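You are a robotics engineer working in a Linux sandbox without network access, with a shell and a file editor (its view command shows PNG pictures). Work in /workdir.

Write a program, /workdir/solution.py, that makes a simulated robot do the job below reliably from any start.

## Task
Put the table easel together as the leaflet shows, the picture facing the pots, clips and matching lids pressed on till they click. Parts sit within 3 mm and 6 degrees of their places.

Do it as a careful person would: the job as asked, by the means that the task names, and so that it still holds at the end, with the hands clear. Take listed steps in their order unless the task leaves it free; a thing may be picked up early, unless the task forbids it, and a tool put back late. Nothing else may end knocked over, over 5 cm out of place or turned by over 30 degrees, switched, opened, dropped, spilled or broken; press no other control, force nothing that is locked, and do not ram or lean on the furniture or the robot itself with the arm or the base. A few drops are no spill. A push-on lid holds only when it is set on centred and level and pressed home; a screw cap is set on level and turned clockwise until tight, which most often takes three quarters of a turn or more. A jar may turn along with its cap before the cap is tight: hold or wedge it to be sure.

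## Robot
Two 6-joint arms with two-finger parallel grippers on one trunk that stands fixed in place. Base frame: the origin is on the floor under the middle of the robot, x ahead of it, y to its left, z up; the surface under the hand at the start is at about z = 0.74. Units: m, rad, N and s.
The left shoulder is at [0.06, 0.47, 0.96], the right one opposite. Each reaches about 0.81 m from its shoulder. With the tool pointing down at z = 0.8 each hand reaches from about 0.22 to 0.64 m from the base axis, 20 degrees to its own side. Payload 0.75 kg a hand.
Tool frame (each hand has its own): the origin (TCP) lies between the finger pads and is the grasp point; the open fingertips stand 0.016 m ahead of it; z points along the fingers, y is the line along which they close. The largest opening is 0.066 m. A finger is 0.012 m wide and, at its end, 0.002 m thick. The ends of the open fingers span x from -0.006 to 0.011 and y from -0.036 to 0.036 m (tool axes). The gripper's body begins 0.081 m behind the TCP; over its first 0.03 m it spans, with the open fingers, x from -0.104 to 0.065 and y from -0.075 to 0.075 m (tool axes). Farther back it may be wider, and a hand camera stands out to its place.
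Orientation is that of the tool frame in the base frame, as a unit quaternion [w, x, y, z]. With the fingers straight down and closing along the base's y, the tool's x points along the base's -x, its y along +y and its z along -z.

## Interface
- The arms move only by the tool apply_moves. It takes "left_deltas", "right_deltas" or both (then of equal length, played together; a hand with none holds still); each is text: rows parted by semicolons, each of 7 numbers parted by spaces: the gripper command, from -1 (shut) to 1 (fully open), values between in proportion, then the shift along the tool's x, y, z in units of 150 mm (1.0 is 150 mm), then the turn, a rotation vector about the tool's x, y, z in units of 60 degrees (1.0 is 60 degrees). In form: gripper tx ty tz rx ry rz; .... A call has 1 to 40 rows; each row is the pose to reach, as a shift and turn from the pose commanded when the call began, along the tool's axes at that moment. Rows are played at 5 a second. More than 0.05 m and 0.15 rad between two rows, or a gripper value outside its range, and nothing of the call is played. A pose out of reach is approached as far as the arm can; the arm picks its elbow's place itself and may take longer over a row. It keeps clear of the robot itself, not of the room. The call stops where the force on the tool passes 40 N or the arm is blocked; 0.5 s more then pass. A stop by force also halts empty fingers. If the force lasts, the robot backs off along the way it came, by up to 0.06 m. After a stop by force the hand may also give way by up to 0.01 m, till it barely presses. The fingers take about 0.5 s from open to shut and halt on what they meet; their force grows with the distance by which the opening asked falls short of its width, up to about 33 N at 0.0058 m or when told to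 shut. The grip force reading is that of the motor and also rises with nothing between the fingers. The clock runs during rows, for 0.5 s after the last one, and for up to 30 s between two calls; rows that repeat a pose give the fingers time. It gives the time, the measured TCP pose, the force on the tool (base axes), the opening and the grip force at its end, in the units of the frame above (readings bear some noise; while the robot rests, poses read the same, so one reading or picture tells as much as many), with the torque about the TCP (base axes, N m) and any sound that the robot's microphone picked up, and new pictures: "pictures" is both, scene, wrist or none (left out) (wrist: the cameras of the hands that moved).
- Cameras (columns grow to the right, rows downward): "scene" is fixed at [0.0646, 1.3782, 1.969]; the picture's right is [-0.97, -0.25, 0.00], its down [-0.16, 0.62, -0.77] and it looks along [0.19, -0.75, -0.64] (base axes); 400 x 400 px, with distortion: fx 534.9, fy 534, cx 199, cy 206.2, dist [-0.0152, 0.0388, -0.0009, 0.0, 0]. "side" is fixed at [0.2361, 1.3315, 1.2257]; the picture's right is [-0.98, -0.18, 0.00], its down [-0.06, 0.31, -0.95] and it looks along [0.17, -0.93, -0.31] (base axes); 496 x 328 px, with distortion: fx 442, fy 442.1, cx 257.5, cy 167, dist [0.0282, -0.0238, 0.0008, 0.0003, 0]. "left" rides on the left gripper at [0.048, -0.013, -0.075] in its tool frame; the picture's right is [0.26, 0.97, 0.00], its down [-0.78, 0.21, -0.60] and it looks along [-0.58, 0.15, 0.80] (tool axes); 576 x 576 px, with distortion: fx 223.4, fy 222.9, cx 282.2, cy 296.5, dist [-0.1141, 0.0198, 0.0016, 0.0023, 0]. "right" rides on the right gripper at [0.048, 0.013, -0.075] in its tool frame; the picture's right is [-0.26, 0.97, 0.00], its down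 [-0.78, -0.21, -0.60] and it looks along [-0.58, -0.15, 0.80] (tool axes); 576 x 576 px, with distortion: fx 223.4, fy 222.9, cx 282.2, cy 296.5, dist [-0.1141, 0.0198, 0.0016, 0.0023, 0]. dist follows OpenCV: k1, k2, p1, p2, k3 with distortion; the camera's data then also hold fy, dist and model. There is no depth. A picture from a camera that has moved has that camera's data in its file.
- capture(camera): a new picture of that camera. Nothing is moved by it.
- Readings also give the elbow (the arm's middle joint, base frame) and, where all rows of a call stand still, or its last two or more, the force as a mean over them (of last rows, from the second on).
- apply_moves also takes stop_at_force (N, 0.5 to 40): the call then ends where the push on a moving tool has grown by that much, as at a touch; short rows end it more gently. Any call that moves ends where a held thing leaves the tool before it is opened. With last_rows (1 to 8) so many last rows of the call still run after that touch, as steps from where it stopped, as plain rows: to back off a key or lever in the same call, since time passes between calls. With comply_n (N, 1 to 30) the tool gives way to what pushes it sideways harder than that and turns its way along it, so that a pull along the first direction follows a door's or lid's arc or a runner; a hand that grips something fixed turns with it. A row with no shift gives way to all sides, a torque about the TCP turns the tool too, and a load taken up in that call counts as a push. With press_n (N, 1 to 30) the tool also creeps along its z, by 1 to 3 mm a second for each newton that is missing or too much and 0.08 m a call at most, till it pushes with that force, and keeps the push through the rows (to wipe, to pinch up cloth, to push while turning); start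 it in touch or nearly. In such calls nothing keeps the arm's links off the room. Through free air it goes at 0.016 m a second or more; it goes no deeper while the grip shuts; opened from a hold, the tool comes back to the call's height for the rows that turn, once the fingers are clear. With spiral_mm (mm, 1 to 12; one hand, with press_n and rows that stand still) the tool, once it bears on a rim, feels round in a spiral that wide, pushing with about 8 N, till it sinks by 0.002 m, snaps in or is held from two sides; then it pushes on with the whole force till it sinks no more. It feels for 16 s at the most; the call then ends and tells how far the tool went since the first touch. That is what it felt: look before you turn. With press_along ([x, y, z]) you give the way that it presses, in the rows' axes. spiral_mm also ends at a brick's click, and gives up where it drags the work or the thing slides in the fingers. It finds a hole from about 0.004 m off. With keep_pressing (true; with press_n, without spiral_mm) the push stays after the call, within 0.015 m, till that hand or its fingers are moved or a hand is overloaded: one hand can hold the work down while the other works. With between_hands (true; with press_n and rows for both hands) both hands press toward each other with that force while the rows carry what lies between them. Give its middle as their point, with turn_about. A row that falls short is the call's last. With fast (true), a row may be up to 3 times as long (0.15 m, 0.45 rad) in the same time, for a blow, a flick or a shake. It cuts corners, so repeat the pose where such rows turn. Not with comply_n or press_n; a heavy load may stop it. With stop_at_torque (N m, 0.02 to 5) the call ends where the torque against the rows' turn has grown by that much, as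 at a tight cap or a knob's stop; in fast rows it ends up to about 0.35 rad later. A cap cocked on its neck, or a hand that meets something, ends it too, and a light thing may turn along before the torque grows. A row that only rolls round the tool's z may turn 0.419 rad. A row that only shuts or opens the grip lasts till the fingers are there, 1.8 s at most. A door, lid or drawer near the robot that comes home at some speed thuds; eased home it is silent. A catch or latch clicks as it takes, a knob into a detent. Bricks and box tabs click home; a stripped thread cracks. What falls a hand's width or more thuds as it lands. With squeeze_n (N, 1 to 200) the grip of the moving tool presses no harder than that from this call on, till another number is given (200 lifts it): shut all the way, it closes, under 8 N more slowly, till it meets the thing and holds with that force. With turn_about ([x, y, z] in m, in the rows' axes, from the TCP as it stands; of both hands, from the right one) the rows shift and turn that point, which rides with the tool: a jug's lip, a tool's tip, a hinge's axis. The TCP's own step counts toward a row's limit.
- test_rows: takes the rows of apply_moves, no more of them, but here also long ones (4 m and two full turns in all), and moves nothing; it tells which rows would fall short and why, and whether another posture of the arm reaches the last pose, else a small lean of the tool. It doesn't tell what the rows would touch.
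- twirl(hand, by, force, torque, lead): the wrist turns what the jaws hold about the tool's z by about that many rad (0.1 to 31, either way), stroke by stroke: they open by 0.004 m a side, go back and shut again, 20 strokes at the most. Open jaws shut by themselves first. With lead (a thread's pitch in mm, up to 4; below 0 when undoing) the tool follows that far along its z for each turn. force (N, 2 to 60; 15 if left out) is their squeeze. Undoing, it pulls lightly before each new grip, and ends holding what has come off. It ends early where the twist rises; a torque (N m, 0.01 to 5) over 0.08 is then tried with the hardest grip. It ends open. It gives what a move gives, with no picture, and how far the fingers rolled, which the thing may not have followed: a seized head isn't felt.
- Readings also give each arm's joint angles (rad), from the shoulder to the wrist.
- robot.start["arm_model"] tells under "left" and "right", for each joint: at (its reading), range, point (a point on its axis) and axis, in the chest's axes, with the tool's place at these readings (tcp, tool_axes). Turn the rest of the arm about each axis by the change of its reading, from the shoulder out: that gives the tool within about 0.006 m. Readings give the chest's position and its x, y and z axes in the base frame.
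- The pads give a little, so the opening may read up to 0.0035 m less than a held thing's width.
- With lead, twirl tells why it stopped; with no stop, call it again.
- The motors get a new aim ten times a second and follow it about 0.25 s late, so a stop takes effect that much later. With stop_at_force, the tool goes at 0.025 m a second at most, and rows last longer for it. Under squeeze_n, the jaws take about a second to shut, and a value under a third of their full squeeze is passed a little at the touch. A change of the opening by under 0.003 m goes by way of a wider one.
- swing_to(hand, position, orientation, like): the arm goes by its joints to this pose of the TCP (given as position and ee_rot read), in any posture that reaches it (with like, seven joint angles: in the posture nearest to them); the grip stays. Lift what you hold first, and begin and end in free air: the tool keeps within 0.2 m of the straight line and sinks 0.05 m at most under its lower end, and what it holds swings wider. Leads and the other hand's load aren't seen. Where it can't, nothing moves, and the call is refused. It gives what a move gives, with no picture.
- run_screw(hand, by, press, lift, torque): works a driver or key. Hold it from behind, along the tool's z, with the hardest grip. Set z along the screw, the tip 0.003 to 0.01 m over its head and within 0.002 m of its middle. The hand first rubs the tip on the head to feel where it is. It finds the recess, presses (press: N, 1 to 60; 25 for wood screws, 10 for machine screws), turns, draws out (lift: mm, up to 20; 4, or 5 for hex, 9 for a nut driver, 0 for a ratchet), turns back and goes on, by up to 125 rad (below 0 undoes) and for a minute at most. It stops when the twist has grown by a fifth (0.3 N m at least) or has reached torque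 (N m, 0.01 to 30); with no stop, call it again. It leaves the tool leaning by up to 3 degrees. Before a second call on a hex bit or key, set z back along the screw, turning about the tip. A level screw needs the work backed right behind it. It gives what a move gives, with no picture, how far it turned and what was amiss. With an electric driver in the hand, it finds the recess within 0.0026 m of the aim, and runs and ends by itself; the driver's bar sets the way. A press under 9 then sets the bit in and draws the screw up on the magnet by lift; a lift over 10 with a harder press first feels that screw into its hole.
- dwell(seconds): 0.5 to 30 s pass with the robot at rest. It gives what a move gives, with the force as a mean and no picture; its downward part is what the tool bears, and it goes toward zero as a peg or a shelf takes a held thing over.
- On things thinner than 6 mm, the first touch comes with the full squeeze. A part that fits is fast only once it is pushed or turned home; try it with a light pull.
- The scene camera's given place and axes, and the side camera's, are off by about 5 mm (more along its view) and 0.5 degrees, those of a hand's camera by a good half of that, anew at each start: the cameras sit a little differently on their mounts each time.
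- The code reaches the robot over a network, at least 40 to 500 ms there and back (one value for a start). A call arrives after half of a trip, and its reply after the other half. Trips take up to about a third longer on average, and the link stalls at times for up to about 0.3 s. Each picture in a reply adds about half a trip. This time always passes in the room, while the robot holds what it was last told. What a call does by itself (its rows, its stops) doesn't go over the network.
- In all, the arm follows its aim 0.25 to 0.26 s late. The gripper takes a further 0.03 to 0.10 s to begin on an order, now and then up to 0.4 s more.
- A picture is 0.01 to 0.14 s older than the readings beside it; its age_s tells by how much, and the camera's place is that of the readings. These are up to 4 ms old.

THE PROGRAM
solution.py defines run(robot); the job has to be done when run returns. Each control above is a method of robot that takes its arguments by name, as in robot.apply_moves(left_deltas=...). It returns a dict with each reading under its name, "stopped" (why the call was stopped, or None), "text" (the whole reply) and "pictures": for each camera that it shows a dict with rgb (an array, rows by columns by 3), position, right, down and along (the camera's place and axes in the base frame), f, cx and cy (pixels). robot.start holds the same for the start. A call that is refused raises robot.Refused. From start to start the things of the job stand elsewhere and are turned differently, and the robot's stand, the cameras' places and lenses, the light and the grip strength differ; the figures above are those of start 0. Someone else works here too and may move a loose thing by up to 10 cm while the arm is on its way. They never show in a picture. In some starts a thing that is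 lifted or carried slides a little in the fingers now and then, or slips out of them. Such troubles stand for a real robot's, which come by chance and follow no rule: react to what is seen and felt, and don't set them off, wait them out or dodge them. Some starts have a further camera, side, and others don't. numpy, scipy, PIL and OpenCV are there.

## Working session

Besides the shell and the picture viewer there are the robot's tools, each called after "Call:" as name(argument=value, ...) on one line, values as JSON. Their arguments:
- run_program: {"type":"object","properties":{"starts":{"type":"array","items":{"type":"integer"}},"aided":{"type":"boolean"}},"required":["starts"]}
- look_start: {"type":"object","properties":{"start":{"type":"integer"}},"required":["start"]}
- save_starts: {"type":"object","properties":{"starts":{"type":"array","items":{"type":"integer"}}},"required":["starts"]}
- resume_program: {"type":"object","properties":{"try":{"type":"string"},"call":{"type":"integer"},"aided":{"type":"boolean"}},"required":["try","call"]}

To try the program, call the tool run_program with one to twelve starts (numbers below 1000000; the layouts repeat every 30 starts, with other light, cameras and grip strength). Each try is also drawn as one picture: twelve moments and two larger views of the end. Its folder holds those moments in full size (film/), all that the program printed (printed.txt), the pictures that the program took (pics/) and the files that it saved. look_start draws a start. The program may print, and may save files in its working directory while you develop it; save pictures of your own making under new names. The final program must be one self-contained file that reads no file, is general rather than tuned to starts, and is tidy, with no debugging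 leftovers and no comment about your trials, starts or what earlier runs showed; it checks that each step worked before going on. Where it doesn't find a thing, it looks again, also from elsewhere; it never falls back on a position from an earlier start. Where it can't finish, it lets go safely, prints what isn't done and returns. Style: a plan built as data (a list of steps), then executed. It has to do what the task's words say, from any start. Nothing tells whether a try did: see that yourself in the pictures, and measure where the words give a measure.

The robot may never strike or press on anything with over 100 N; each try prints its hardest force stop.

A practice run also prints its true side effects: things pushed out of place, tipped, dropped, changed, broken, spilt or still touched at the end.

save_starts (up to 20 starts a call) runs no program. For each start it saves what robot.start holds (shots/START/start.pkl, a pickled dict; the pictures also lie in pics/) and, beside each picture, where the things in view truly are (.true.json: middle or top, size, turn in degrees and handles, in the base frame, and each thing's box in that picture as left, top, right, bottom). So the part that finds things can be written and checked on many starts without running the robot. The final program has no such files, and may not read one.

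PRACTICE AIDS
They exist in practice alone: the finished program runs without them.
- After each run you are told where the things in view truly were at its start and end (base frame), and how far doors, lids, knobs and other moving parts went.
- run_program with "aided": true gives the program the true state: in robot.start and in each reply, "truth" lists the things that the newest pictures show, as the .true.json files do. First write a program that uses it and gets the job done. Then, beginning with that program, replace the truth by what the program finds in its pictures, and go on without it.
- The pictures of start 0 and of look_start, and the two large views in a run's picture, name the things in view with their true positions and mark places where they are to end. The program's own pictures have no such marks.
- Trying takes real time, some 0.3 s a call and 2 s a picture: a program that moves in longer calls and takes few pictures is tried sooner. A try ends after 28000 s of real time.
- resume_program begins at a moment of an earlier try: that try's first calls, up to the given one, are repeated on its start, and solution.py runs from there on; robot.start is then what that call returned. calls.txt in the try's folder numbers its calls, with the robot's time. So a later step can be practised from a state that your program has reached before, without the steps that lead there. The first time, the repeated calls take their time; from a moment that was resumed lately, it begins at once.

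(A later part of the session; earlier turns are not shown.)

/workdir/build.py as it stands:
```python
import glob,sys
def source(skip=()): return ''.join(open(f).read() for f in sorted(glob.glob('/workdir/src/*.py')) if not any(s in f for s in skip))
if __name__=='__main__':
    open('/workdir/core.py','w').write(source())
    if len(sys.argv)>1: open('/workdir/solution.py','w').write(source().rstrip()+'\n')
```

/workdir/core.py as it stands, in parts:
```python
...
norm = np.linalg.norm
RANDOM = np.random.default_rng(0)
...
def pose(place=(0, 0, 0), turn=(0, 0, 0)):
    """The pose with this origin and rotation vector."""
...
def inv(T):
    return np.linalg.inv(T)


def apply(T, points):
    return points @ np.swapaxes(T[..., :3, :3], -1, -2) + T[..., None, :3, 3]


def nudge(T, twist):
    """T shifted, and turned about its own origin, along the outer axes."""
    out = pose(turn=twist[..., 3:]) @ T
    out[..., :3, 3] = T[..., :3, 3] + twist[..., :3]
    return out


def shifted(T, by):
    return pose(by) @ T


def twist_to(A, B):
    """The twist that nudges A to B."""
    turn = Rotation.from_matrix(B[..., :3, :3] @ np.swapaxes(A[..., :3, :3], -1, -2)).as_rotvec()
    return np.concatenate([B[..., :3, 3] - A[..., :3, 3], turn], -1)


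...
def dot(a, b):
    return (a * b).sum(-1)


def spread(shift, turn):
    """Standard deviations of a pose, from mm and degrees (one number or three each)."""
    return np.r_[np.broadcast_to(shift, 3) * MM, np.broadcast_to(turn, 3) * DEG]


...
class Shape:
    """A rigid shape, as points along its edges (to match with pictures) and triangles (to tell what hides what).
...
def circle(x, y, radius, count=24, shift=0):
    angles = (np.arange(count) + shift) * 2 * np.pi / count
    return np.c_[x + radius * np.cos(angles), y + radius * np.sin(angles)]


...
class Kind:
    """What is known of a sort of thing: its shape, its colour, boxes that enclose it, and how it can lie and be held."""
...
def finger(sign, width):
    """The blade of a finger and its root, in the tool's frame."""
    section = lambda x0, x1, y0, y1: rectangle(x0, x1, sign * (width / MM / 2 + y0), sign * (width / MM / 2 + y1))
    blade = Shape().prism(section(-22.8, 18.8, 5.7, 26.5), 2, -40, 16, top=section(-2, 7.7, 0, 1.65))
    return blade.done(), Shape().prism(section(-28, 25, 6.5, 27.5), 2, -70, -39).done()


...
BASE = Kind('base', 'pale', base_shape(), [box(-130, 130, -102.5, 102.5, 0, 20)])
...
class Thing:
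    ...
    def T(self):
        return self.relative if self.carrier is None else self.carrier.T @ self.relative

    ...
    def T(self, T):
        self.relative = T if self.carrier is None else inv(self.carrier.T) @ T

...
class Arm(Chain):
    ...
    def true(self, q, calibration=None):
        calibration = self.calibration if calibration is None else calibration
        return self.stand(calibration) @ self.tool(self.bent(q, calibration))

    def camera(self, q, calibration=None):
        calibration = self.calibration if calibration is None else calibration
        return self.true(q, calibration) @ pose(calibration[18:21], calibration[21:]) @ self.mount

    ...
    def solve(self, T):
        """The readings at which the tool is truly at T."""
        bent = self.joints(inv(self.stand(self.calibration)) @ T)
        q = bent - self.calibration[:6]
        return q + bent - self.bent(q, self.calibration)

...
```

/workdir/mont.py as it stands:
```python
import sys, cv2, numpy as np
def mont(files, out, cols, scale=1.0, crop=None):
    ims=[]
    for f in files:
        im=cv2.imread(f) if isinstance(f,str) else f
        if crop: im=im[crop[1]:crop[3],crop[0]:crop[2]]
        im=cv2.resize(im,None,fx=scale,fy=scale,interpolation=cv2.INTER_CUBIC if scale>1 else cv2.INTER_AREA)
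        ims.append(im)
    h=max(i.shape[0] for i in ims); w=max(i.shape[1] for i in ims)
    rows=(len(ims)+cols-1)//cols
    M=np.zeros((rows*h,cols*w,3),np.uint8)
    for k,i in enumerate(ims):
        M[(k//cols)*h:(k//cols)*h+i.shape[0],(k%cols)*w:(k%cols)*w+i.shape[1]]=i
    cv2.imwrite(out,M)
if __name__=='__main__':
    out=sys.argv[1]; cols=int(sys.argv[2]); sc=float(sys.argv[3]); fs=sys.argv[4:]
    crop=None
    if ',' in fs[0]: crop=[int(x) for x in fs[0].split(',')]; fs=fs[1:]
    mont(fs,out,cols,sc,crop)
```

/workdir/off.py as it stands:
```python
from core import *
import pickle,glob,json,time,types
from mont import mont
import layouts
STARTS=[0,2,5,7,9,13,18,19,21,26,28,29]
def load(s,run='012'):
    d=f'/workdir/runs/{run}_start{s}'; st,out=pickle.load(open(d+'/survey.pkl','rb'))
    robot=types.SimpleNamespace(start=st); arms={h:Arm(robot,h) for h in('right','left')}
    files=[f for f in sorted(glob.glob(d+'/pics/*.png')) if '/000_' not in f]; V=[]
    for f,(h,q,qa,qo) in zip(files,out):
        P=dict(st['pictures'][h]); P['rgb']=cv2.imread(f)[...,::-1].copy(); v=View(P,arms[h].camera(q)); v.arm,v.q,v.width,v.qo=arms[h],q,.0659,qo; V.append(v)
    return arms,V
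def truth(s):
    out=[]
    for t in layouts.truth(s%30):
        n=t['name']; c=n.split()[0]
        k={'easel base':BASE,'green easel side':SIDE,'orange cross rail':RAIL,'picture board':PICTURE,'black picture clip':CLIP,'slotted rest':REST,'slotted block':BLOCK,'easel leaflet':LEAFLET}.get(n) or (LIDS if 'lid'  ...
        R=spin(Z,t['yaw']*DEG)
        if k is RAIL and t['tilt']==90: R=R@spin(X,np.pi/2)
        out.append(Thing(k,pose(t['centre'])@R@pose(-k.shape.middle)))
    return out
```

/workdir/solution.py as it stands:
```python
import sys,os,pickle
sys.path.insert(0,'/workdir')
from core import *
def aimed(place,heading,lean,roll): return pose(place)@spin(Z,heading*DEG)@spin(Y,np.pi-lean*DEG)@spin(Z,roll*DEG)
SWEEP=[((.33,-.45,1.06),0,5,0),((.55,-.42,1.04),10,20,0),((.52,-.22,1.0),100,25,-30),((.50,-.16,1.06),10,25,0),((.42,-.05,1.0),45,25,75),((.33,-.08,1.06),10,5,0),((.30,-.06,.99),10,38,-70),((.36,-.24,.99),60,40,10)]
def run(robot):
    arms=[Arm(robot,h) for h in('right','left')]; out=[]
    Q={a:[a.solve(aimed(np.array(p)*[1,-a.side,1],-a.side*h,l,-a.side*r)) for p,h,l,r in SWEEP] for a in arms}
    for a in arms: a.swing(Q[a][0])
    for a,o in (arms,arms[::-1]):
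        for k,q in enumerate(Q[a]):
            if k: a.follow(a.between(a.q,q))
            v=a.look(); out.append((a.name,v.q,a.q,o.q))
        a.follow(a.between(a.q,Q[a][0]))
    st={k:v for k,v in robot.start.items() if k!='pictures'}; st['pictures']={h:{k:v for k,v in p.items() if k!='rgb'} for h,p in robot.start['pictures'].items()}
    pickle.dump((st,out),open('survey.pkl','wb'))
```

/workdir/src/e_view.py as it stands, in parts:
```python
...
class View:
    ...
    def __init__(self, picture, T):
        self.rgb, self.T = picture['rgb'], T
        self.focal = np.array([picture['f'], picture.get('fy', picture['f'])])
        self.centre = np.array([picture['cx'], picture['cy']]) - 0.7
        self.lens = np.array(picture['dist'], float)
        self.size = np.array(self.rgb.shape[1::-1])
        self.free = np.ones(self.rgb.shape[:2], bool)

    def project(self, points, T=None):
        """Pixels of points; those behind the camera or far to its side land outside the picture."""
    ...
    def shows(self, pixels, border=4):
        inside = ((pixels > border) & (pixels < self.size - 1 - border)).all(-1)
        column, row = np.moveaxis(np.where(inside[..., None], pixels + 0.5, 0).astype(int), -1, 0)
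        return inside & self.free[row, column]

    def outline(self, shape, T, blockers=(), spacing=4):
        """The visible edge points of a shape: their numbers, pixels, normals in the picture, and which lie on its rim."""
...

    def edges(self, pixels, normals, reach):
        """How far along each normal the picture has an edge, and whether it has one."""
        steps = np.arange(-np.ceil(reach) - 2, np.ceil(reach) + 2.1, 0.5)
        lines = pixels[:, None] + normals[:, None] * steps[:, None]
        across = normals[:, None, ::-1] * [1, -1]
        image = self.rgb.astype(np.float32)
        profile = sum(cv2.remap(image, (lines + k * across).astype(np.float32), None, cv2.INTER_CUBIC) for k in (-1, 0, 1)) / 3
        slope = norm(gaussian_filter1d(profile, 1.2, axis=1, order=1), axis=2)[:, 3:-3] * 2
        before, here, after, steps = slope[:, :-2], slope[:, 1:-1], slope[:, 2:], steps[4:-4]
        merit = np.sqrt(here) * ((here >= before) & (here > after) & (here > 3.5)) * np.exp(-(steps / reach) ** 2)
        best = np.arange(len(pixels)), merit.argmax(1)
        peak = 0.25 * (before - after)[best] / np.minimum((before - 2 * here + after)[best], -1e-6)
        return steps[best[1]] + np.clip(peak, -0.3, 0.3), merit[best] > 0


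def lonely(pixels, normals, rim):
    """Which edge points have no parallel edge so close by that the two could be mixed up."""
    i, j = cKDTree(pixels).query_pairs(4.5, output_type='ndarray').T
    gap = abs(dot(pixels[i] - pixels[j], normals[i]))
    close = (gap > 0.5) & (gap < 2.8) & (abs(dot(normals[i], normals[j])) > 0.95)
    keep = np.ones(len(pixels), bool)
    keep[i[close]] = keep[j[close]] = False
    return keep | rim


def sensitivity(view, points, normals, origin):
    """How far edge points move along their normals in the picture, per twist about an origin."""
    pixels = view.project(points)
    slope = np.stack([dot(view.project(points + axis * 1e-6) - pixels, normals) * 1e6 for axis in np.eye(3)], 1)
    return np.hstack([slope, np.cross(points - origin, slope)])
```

View /workdir/v/a.png

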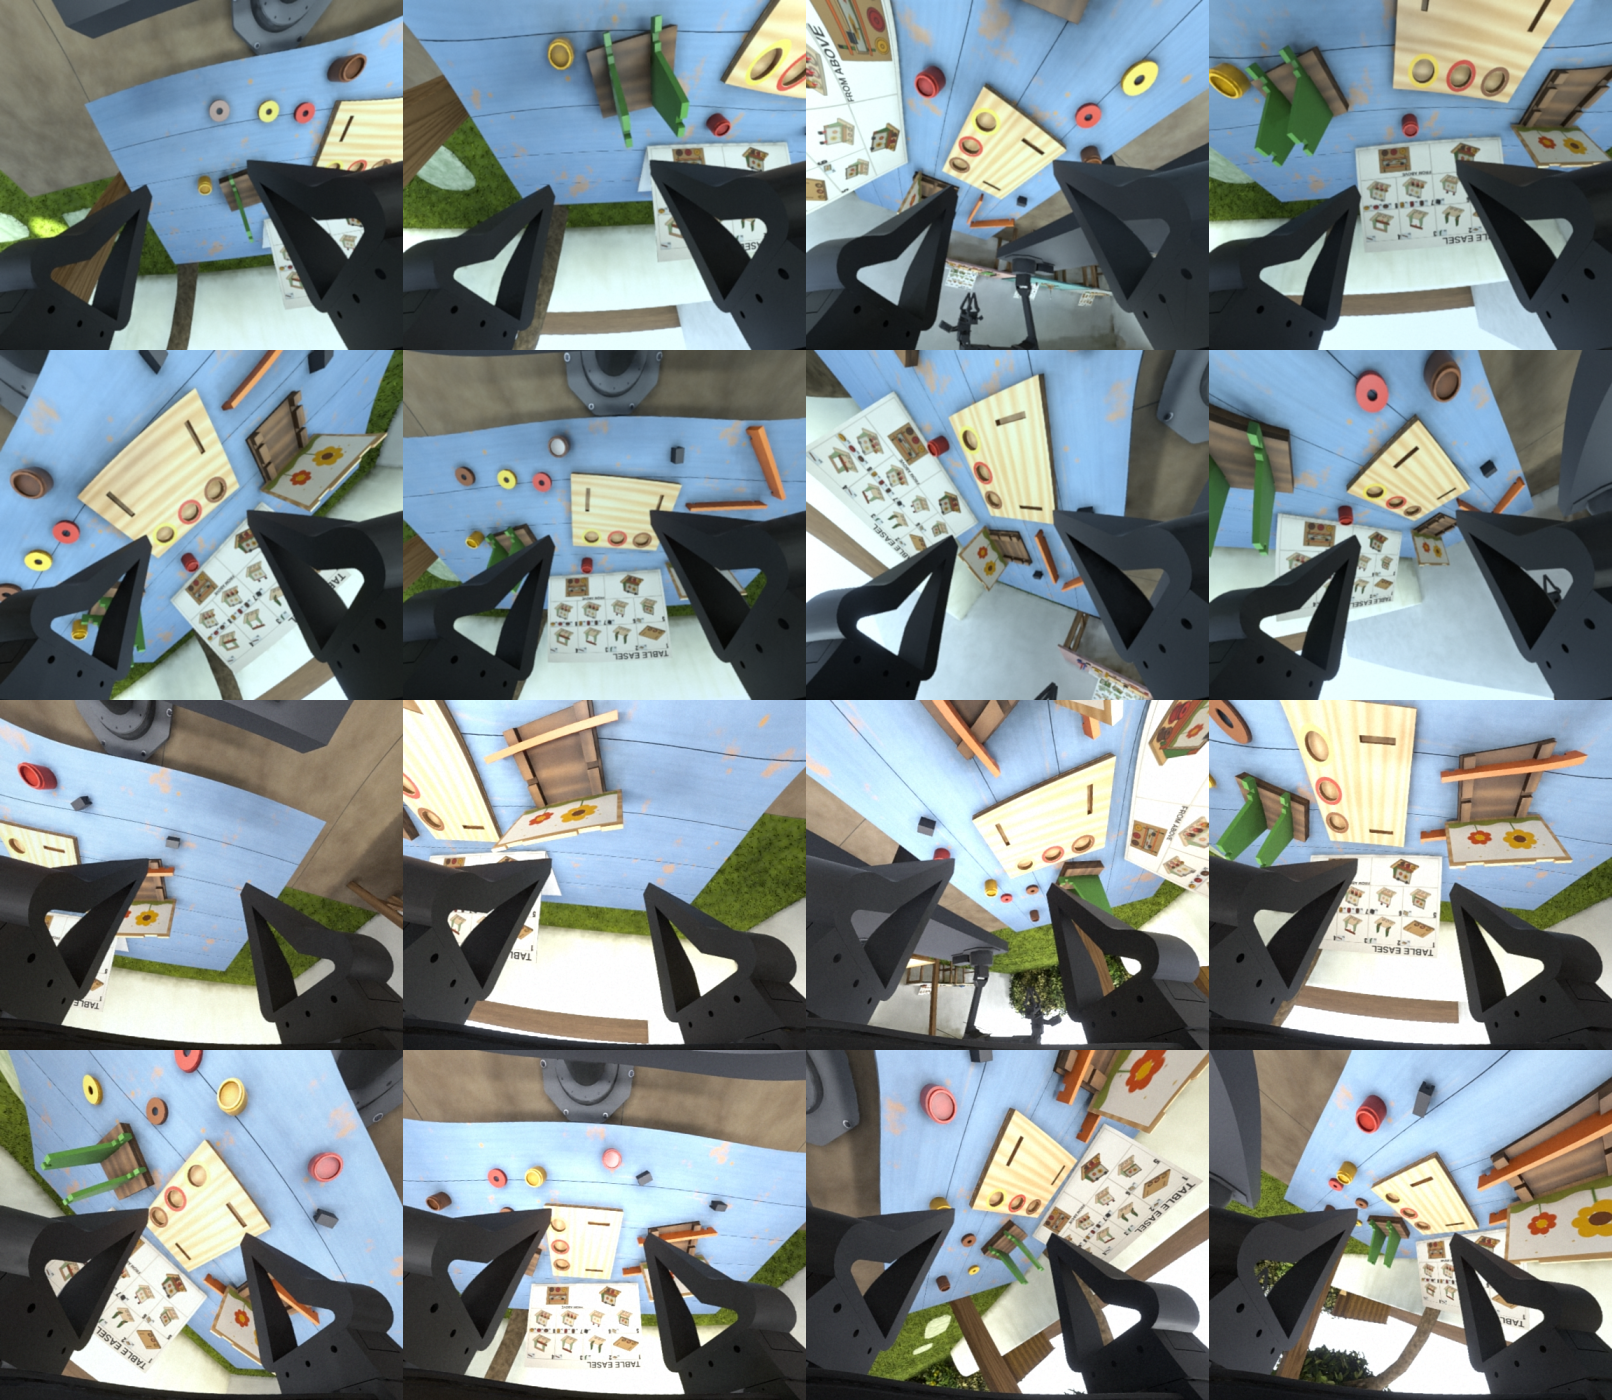

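```bash
cd /workdir && python3 - <<'EOF'
s=open('src/e_view.py').read()
a=s.index('    def edges('); b=s.index('def lonely(')
s=s[:a]+'''    def profiles(self, image, pixels, normals, steps):
        """The image along each normal, averaged a little across it."""
        lines = pixels[:, None] + normals[:, None] * steps[:, None]
        across = normals[:, None, ::-1] * [1, -1]
        return sum(cv2.remap(image, (lines + k * across).astype(np.float32), None, cv2.INTER_CUBIC,
                             borderMode=cv2.BORDER_REPLICATE).astype(np.float32) for k in (-1, 0, 1)) / 3

    def peaks(self, pixels, normals, reach):
        """Edges along each normal, per half pixel: their exact offsets, and their strength from 0 to 1."""
        steps = np.arange(-np.ceil(reach) - 2, np.ceil(reach) + 2.1, 0.5)
        slope = norm(gaussian_filter1d(self.profiles(self.rgb, pixels, normals, steps), 1.3, axis=1, order=1), axis=2)[:, 3:-3] * 2
        before, here, after = slope[:, :-2], slope[:, 1:-1], slope[:, 2:]
        exact = steps[4:-4] + np.clip(0.25 * (before - after) / np.minimum(before - 2 * here + after, -1e-6), -0.3, 0.3)
        return exact, ((here >= before) & (here > after) & (here > 3.5)) * here ** 2 / (here ** 2 + 60)

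    def hide(self, points):
        """Takes the hull of these points out of what the picture shows."""
        pixels = self.project(points[(points - self.T[:3, 3]) @ self.T[:3, 2] > 0])
        if len(pixels) > 2:
            hull = cv2.convexHull(pixels.astype(np.int32))
            cv2.polylines(cv2.fillConvexPoly(self.free, hull, 0), [hull], True, 0, 9)


'''+s[b:]
s=s.replace("self.free = np.ones(self.rgb.shape[:2], bool)","self.free = np.ones(self.rgb.shape[:2], np.uint8)").replace("return inside & self.free[row, column]","return inside & (self.free[row, column] > 0)")
s=s.replace("self.rgb, self.T = picture['rgb'], T","self.rgb, self.T = np.ascontiguousarray(picture['rgb']), T")
open('src/e_view.py','w').write(s)
EOF
cat > src/f_match.py <<'EOF'
# ---------------------------------------------------------------- fitting shapes to pictures

def search(slopes, exact, strength, start, sd, count=240):
    """The twist under which most edge points meet an edge of the picture.

    Many guesses each pair one point after another with an edge, taking next a point that they are still unsure
    of; now and then the guesses that fit all points best replace the others."""
    reach = (strength.shape[1] - 1) / 4
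    twists, covariances = np.tile(start, (count, 1)), np.tile(np.diag(sd ** 2), (count, 1, 1))
    each, points = np.arange(count), np.arange(len(slopes))
    for blur in (5, 3.5, 2.5, 2):
        for _ in range(5):
            offered = RANDOM.integers(len(slopes), size=(count, 7))
            pulls = slopes[offered] @ covariances
            variances = dot(pulls, slopes[offered]) + 1.2
            best = each, variances.argmax(1)
            point, pull, variance = offered[best], pulls[best], variances[best][:, None]
            surprise = exact[point] - dot(slopes[point], twists)[:, None]
            odds = np.cumsum(strength[point] ** 2 * np.exp(-surprise ** 2 / variance / 2), 1)
            drawn = (odds < RANDOM.random((count, 1)) * (odds[:, -1:] + 0.08)).sum(1)
            gain = pull / variance * (drawn < odds.shape[1])[:, None]
            twists += gain * surprise[each, np.minimum(drawn, odds.shape[1] - 1)][:, None]
            covariances -= gain[:, :, None] * pull[:, None]
        table = np.pad(strength, ((0, 0), (12, 12)))
        table = np.max([np.roll(table, k, 1) * np.exp(-(k / blur) ** 2) for k in range(-6, 7)], 0)
        columns = np.clip(np.rint((twists @ slopes.T + reach) * 2 + 12).astype(int), 0, table.shape[1] - 1)
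        merit = table[points, columns].mean(1) - 0.004 * (((twists - start) / sd) ** 2).sum(1)
        keep = np.argsort(-merit)[each % (count // 5)]
        twists, covariances = twists[keep], covariances[keep]
    return twists[0]


class Sighting:
    """A shape fitted to one picture: its pose, how well it fits, and what the picture tells about that pose."""

    def __init__(self, view, kind, T, sd, blockers=()):
        self.view, self.kind, self.T, self.quality, self.count = view, kind, T, 0, 0
        expected, scale = T, 1
        for stage in ('search', 'search', 'search', 2.5, 1.6):
            index, pixels, normals, rim = view.outline(kind.shape, self.T, blockers)
            keep = lonely(pixels, normals, rim)
            index, pixels, normals, rim = index[keep], pixels[keep], normals[keep], rim[keep]
            if len(index) < 10:
                return
            slopes = sensitivity(view, apply(self.T, kind.shape.points[index]), normals, self.T[:3, 3])
            reach = min(2.2 * np.percentile(norm(slopes * sd * scale, axis=1), 80), 40) + 2 if stage == 'search' else stage
            if stage == 'search' and scale < 1 and reach < 5:
                continue
            exact, strength = view.peaks(pixels, normals, reach)
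            strength *= view.plausible(kind.colour, pixels, normals, rim, reach)
            if stage == 'search':
                self.T, scale = nudge(self.T, search(slopes, exact, strength, np.zeros(6), sd * scale)), scale * 0.4
                continue
            nearest = np.arange(len(index)), (strength * np.exp(-(exact / reach) ** 2)).argmax(1)
            offsets, strength, twist = exact[nearest], strength[nearest], np.zeros(6)
            for _ in range(4):
                weights = strength / (1 + ((offsets - slopes @ twist) * 3 / reach) ** 2)
                self.information, self.pull = slopes.T * weights @ slopes, slopes.T * weights @ offsets
                twist = np.linalg.solve(self.information + np.diag(sd ** -2), self.pull + twist_to(self.T, expected) / sd ** 2)
            self.T, self.pull = nudge(self.T, twist), self.pull - self.information @ twist
        self.count = len(index)
        self.quality = np.mean(np.minimum(strength * 2, 1) * np.exp(-((offsets - slopes @ twist) / 1.1) ** 2))

    def weigh(self, slack):
        """Prepares `misfit` for a camera whose pose is unsure by so much."""
        lever = np.eye(6)
        lever[:3, 3:] = np.cross(self.T[:3, 3] - self.view.T[:3, 3], np.eye(3))
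        covariance = np.linalg.inv(self.information + np.diag(spread(50, 50) ** -2))
        self.best = covariance @ self.pull
        self.root = np.linalg.inv(np.linalg.cholesky(covariance + lever * slack ** 2 @ lever.T))
        return self

    def misfit(self, camera, T):
        """How far the picture disagrees with the camera and the shape being at these poses, in standard deviations."""
        return self.root @ (twist_to(self.T, self.view.T @ inv(camera) @ T) - self.best)


EOF
python3 - <<'EOF'
s=open('/workdir/src/e_view.py').read()
s=s.replace('''    def hide(self''','''    def plausible(self, colour, pixels, normals, rim, reach):
        return 1

    def hide(self''')
open('/workdir/src/e_view.py','w').write(s)
EOF
python3 build.py; cat >> off.py <<'EOF'
def draw(v,items,w=400,g=.8,pad=12,full=False):
    P=np.vstack([v.outline(k.shape,T,(),2)[1] for k,T in items])
    lo,s=(np.zeros(2,int),576) if full or not len(P) else (np.maximum(P.min(0)-pad,0).astype(int),None)
    s=s or int((P.max(0)+pad-lo).max())
    im=255*(v.rgb[...,::-1]/255.)**g; im[v.free==0]*=[1,.8,.8]; im=im[lo[1]:lo[1]+s,lo[0]:lo[0]+s].astype(np.uint8); k=w/s; im=cv2.resize(im,None,fx=k,fy=k,interpolation=cv2.INTER_CUBIC if k>1 else cv2.INTER_AREA)
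    for u in P: cv2.circle(im,tuple(np.round(((u-lo+.5)*k-.5)*4).astype(int)),3,(255,0,255),-1,cv2.LINE_AA,2)
    return im
EOF
cat > t1.py <<'EOF'
from off import *
tips=Shape()
for sg in(-1,1):
    b=finger(sg,.0659)[0]; tips.edges+=[e for e in b.edges if e[2]>-.026]; tips.facets+=b.facets
K=Kind('tips',None,tips,[]); K.shape.sharp[:]=False
for s in STARTS[:6]:
    arms,V=load(s); tb=[t for t in truth(s) if t.kind is BASE][0]; t0=time.time()
    for h,a in arms.items():
        VV=[v for v in V if v.arm is a]; out=[]
        for v in VV[:8:2]:
            v.T=a.mount; g=Sighting(v,K,np.eye(4),spread(3.5,.01)); out.append(np.r_[-g.T[:3,3]*1e3,g.quality].round(1))
        print(s,h,*out); a.mount=shifted(a.mount,np.median(out,0)[:3]/1e3)
        out=[]
        for v in VV:
            v.T=a.camera(v.q); v.free[485:]=0
            for sg in(-1,1):
                for p in finger(sg,.0659): v.hide(apply(a.true(v.q),p.points))
            g=Sighting(v,BASE,tb.T,spread([25,25,12],3)); out.append((round(g.quality,2),g.count))
        print('   ',*['%.2f/%d'%o for o in out])
    print(time.time()-t0)
EOF
python3 t1.py
```

```text
0 right [ 0.9 -0.7 -3.5  0.9] [ 0.9 -0.6 -3.3  0.9] [ 0.9 -0.7 -3.2  1. ] [ 0.8 -0.6 -3.   0.9]
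    0.57/122 0.23/28 0.89/183 0.97/110 0.89/323 0.88/194 0.91/235 0.86/220
0 left [ 1.5  0.5 -2.5  1. ] [ 1.5  0.5 -2.5  0.9] [ 1.5  0.5 -2.4  0.9] [ 1.5  0.4 -2.5  0.9]
    0.94/105 0.98/49 0.96/273 0.98/105 0.97/348 0.95/231 0.96/311 0.95/285
1.153595209121704
2 right [-3.   1.7  2.8  0.9] [-3.   1.7  2.8  0.9] [-3.   1.7  2.9  1. ] [-3.1  1.7  3.   0.9]
    0.91/52 0.82/115 0.91/284 0.95/336 0.91/274 0.90/180 0.92/239 0.95/220
2 left [-2.3 -0.7  0.4  0.9] [-2.4 -0.8  0.3  0.9] [-2.4 -0.7  0.5  0.9] [-2.4 -0.8  0.6  0.9]
    0.98/21 0.95/103 0.93/222 0.90/277 0.93/276 0.94/137 0.94/200 0.91/173
1.0610103607177734
5 right [-4.8 -0.7  3.3  0.8] [-4.8 -0.7  3.3  0.8] [-4.9 -0.7  3.1  0.8] [-5.  -0.7  3.2  0.8]
    0.98/38 0.00/0 0.93/165 0.98/33 0.95/173 0.91/236 0.96/236 0.95/220
5 left [-3.   0.8 -1.5  0.9] [-3.   0.7 -1.5  0.9] [-3.   0.7 -1.4  1. ] [-3.   0.7 -1.5  0.9]
    0.95/152 0.00/0 0.95/189 0.99/34 0.95/283 0.97/278 0.95/275 0.94/296
1.0204987525939941
7 right [ 1.4 -0.3  6.3  0.9] [ 1.4 -0.3  6.3  0.9] [ 1.4 -0.3  6.4  0.9] [ 1.3 -0.2  6.4  1. ]
    0.94/73 0.69/90 0.96/247 0.95/234 0.93/293 0.95/163 0.95/209 0.91/201
7 left [-1.6 -1.3  5.5  0.9] [-1.6 -1.3  5.5  0.9] [-1.6 -1.3  5.5  0.9] [-1.7 -1.3  5.6  0.9]
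    0.96/73 0.46/119 0.88/283 0.95/215 0.97/288 0.97/206 0.54/277 0.97/215
1.0650579929351807
9 right [-4.4  0.6  3.4  0.9] [-4.5  0.6  3.6  0.9] [-4.4  0.6  3.6  0.9] [-4.5  0.6  3.8  0.9]
    0.93/77 0.38/37 0.93/193 0.96/120 0.92/301 0.94/221 0.94/226 0.94/219
9 left [-0.8  0.2  1.3  1. ] [-0.8  0.2  1.2  0.9] [-0.8  0.2  1.3  0.9] [-0.8  0.2  1.3  0.9]
    0.95/155 0.95/66 0.97/289 0.99/122 0.87/285 0.96/240 0.96/307 0.97/304
1.066030740737915
13 right [ 2.8  2.3 -6.5  0.8] [ 2.8  2.4 -6.5  0.9] [ 2.7  2.3 -6.2  0.9] [ 2.7  2.3 -6.2  0.9]
    0.72/180 0.86/60 0.89/287 0.99/112 0.93/312 0.93/252 0.95/279 0.92/335
13 left [-2.4  3.3  3.1  0.9] [-2.3  3.2  3.   0.9] [-2.4  3.3  3.2  0.9] [-2.4  3.2  3.2  0.9]
    0.94/61 0.00/0 0.78/172 0.89/106 0.96/329 0.94/210 0.97/224 0.91/184
1.0483500957489014
```

```bash
cd /workdir && ls -la . src && cat build.py && wc -l src/*
```

```text
.:
total 144
drwxr-xr-x  9 agent agent  4096 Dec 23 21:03 .
drwxr-xr-x 22 root  root   4096 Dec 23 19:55 ..
drwxr-xr-x  2 agent agent  4096 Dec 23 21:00 __pycache__
-rw-r--r--  1 agent agent  7801 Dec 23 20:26 base.py
-rw-r--r--  1 agent agent   310 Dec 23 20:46 build.py
-rw-r--r--  1 agent agent  1444 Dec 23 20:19 cal005.py
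-rw-r--r--  1 agent agent  4084 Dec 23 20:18 campose005.pkl
-rw-r--r--  1 agent agent 37449 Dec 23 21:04 core.py
-rw-r--r--  1 agent agent  3199 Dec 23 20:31 dev.py
-rw-r--r--  1 agent agent  1942 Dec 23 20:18 fitarm.py
-rw-r--r--  1 agent agent  3918 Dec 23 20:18 fitbase.py
-rw-r--r--  1 agent agent  4527 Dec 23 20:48 fitdim.py
-rw-r--r--  1 agent agent  1811 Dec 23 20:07 layouts.py
-rw-r--r--  1 agent agent  1252 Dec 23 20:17 meas.py
-rw-r--r--  1 agent agent   854 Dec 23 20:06 mont.py
-rw-r--r--  1 agent agent  1739 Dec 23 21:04 off.py
drwxr-xr-x  2 agent agent  4096 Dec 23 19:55 pics
drwxr-xr-x 26 agent agent  4096 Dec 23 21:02 runs
drwxr-xr-x 32 agent agent  4096 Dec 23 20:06 shots
-rw-r--r--  1 agent agent  1047 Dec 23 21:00 solution.py
drwxr-xr-x  2 agent agent  4096 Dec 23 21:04 src
drwxr-xr-x  3 agent agent  4096 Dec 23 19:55 start0
-rw-r--r--  1 agent agent   964 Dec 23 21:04 t1.py
drwxr-xr-x  2 agent agent  4096 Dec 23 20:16 v

src:
total 60
drwxr-xr-x 2 agent agent 4096 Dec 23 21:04 .
drwxr-xr-x 9 agent agent 4096 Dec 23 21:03 ..
-rw-r--r-- 1 agent agent 2715 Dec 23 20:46 a_pose.py
-rw-r--r-- 1 agent agent 3327 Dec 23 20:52 b_kin.py
-rw-r--r-- 1 agent agent 5717 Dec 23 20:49 c_shape.py
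-rw-r--r-- 1 agent agent 9716 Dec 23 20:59 d_parts.py
-rw-r--r-- 1 agent agent 5295 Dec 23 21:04 e_view.py
-rw-r--r-- 1 agent agent 4716 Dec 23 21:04 f_match.py
-rw-r--r-- 1 agent agent 5963 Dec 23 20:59 g_arm.py
import glob,sys
def source(skip=()): return ''.join(open(f).read() for f in sorted(glob.glob('/workdir/src/*.py')) if not any(s in f for s in skip))
if __name__=='__main__':
    open('/workdir/core.py','w').write(source())
    if len(sys.argv)>1: open('/workdir/solution.py','w').write(source().rstrip()+'\n')
  102 src/a_pose.py
   69 src/b_kin.py
  109 src/c_shape.py
  173 src/d_parts.py
   94 src/e_view.py
   77 src/f_match.py
  120 src/g_arm.py
  744 total
```

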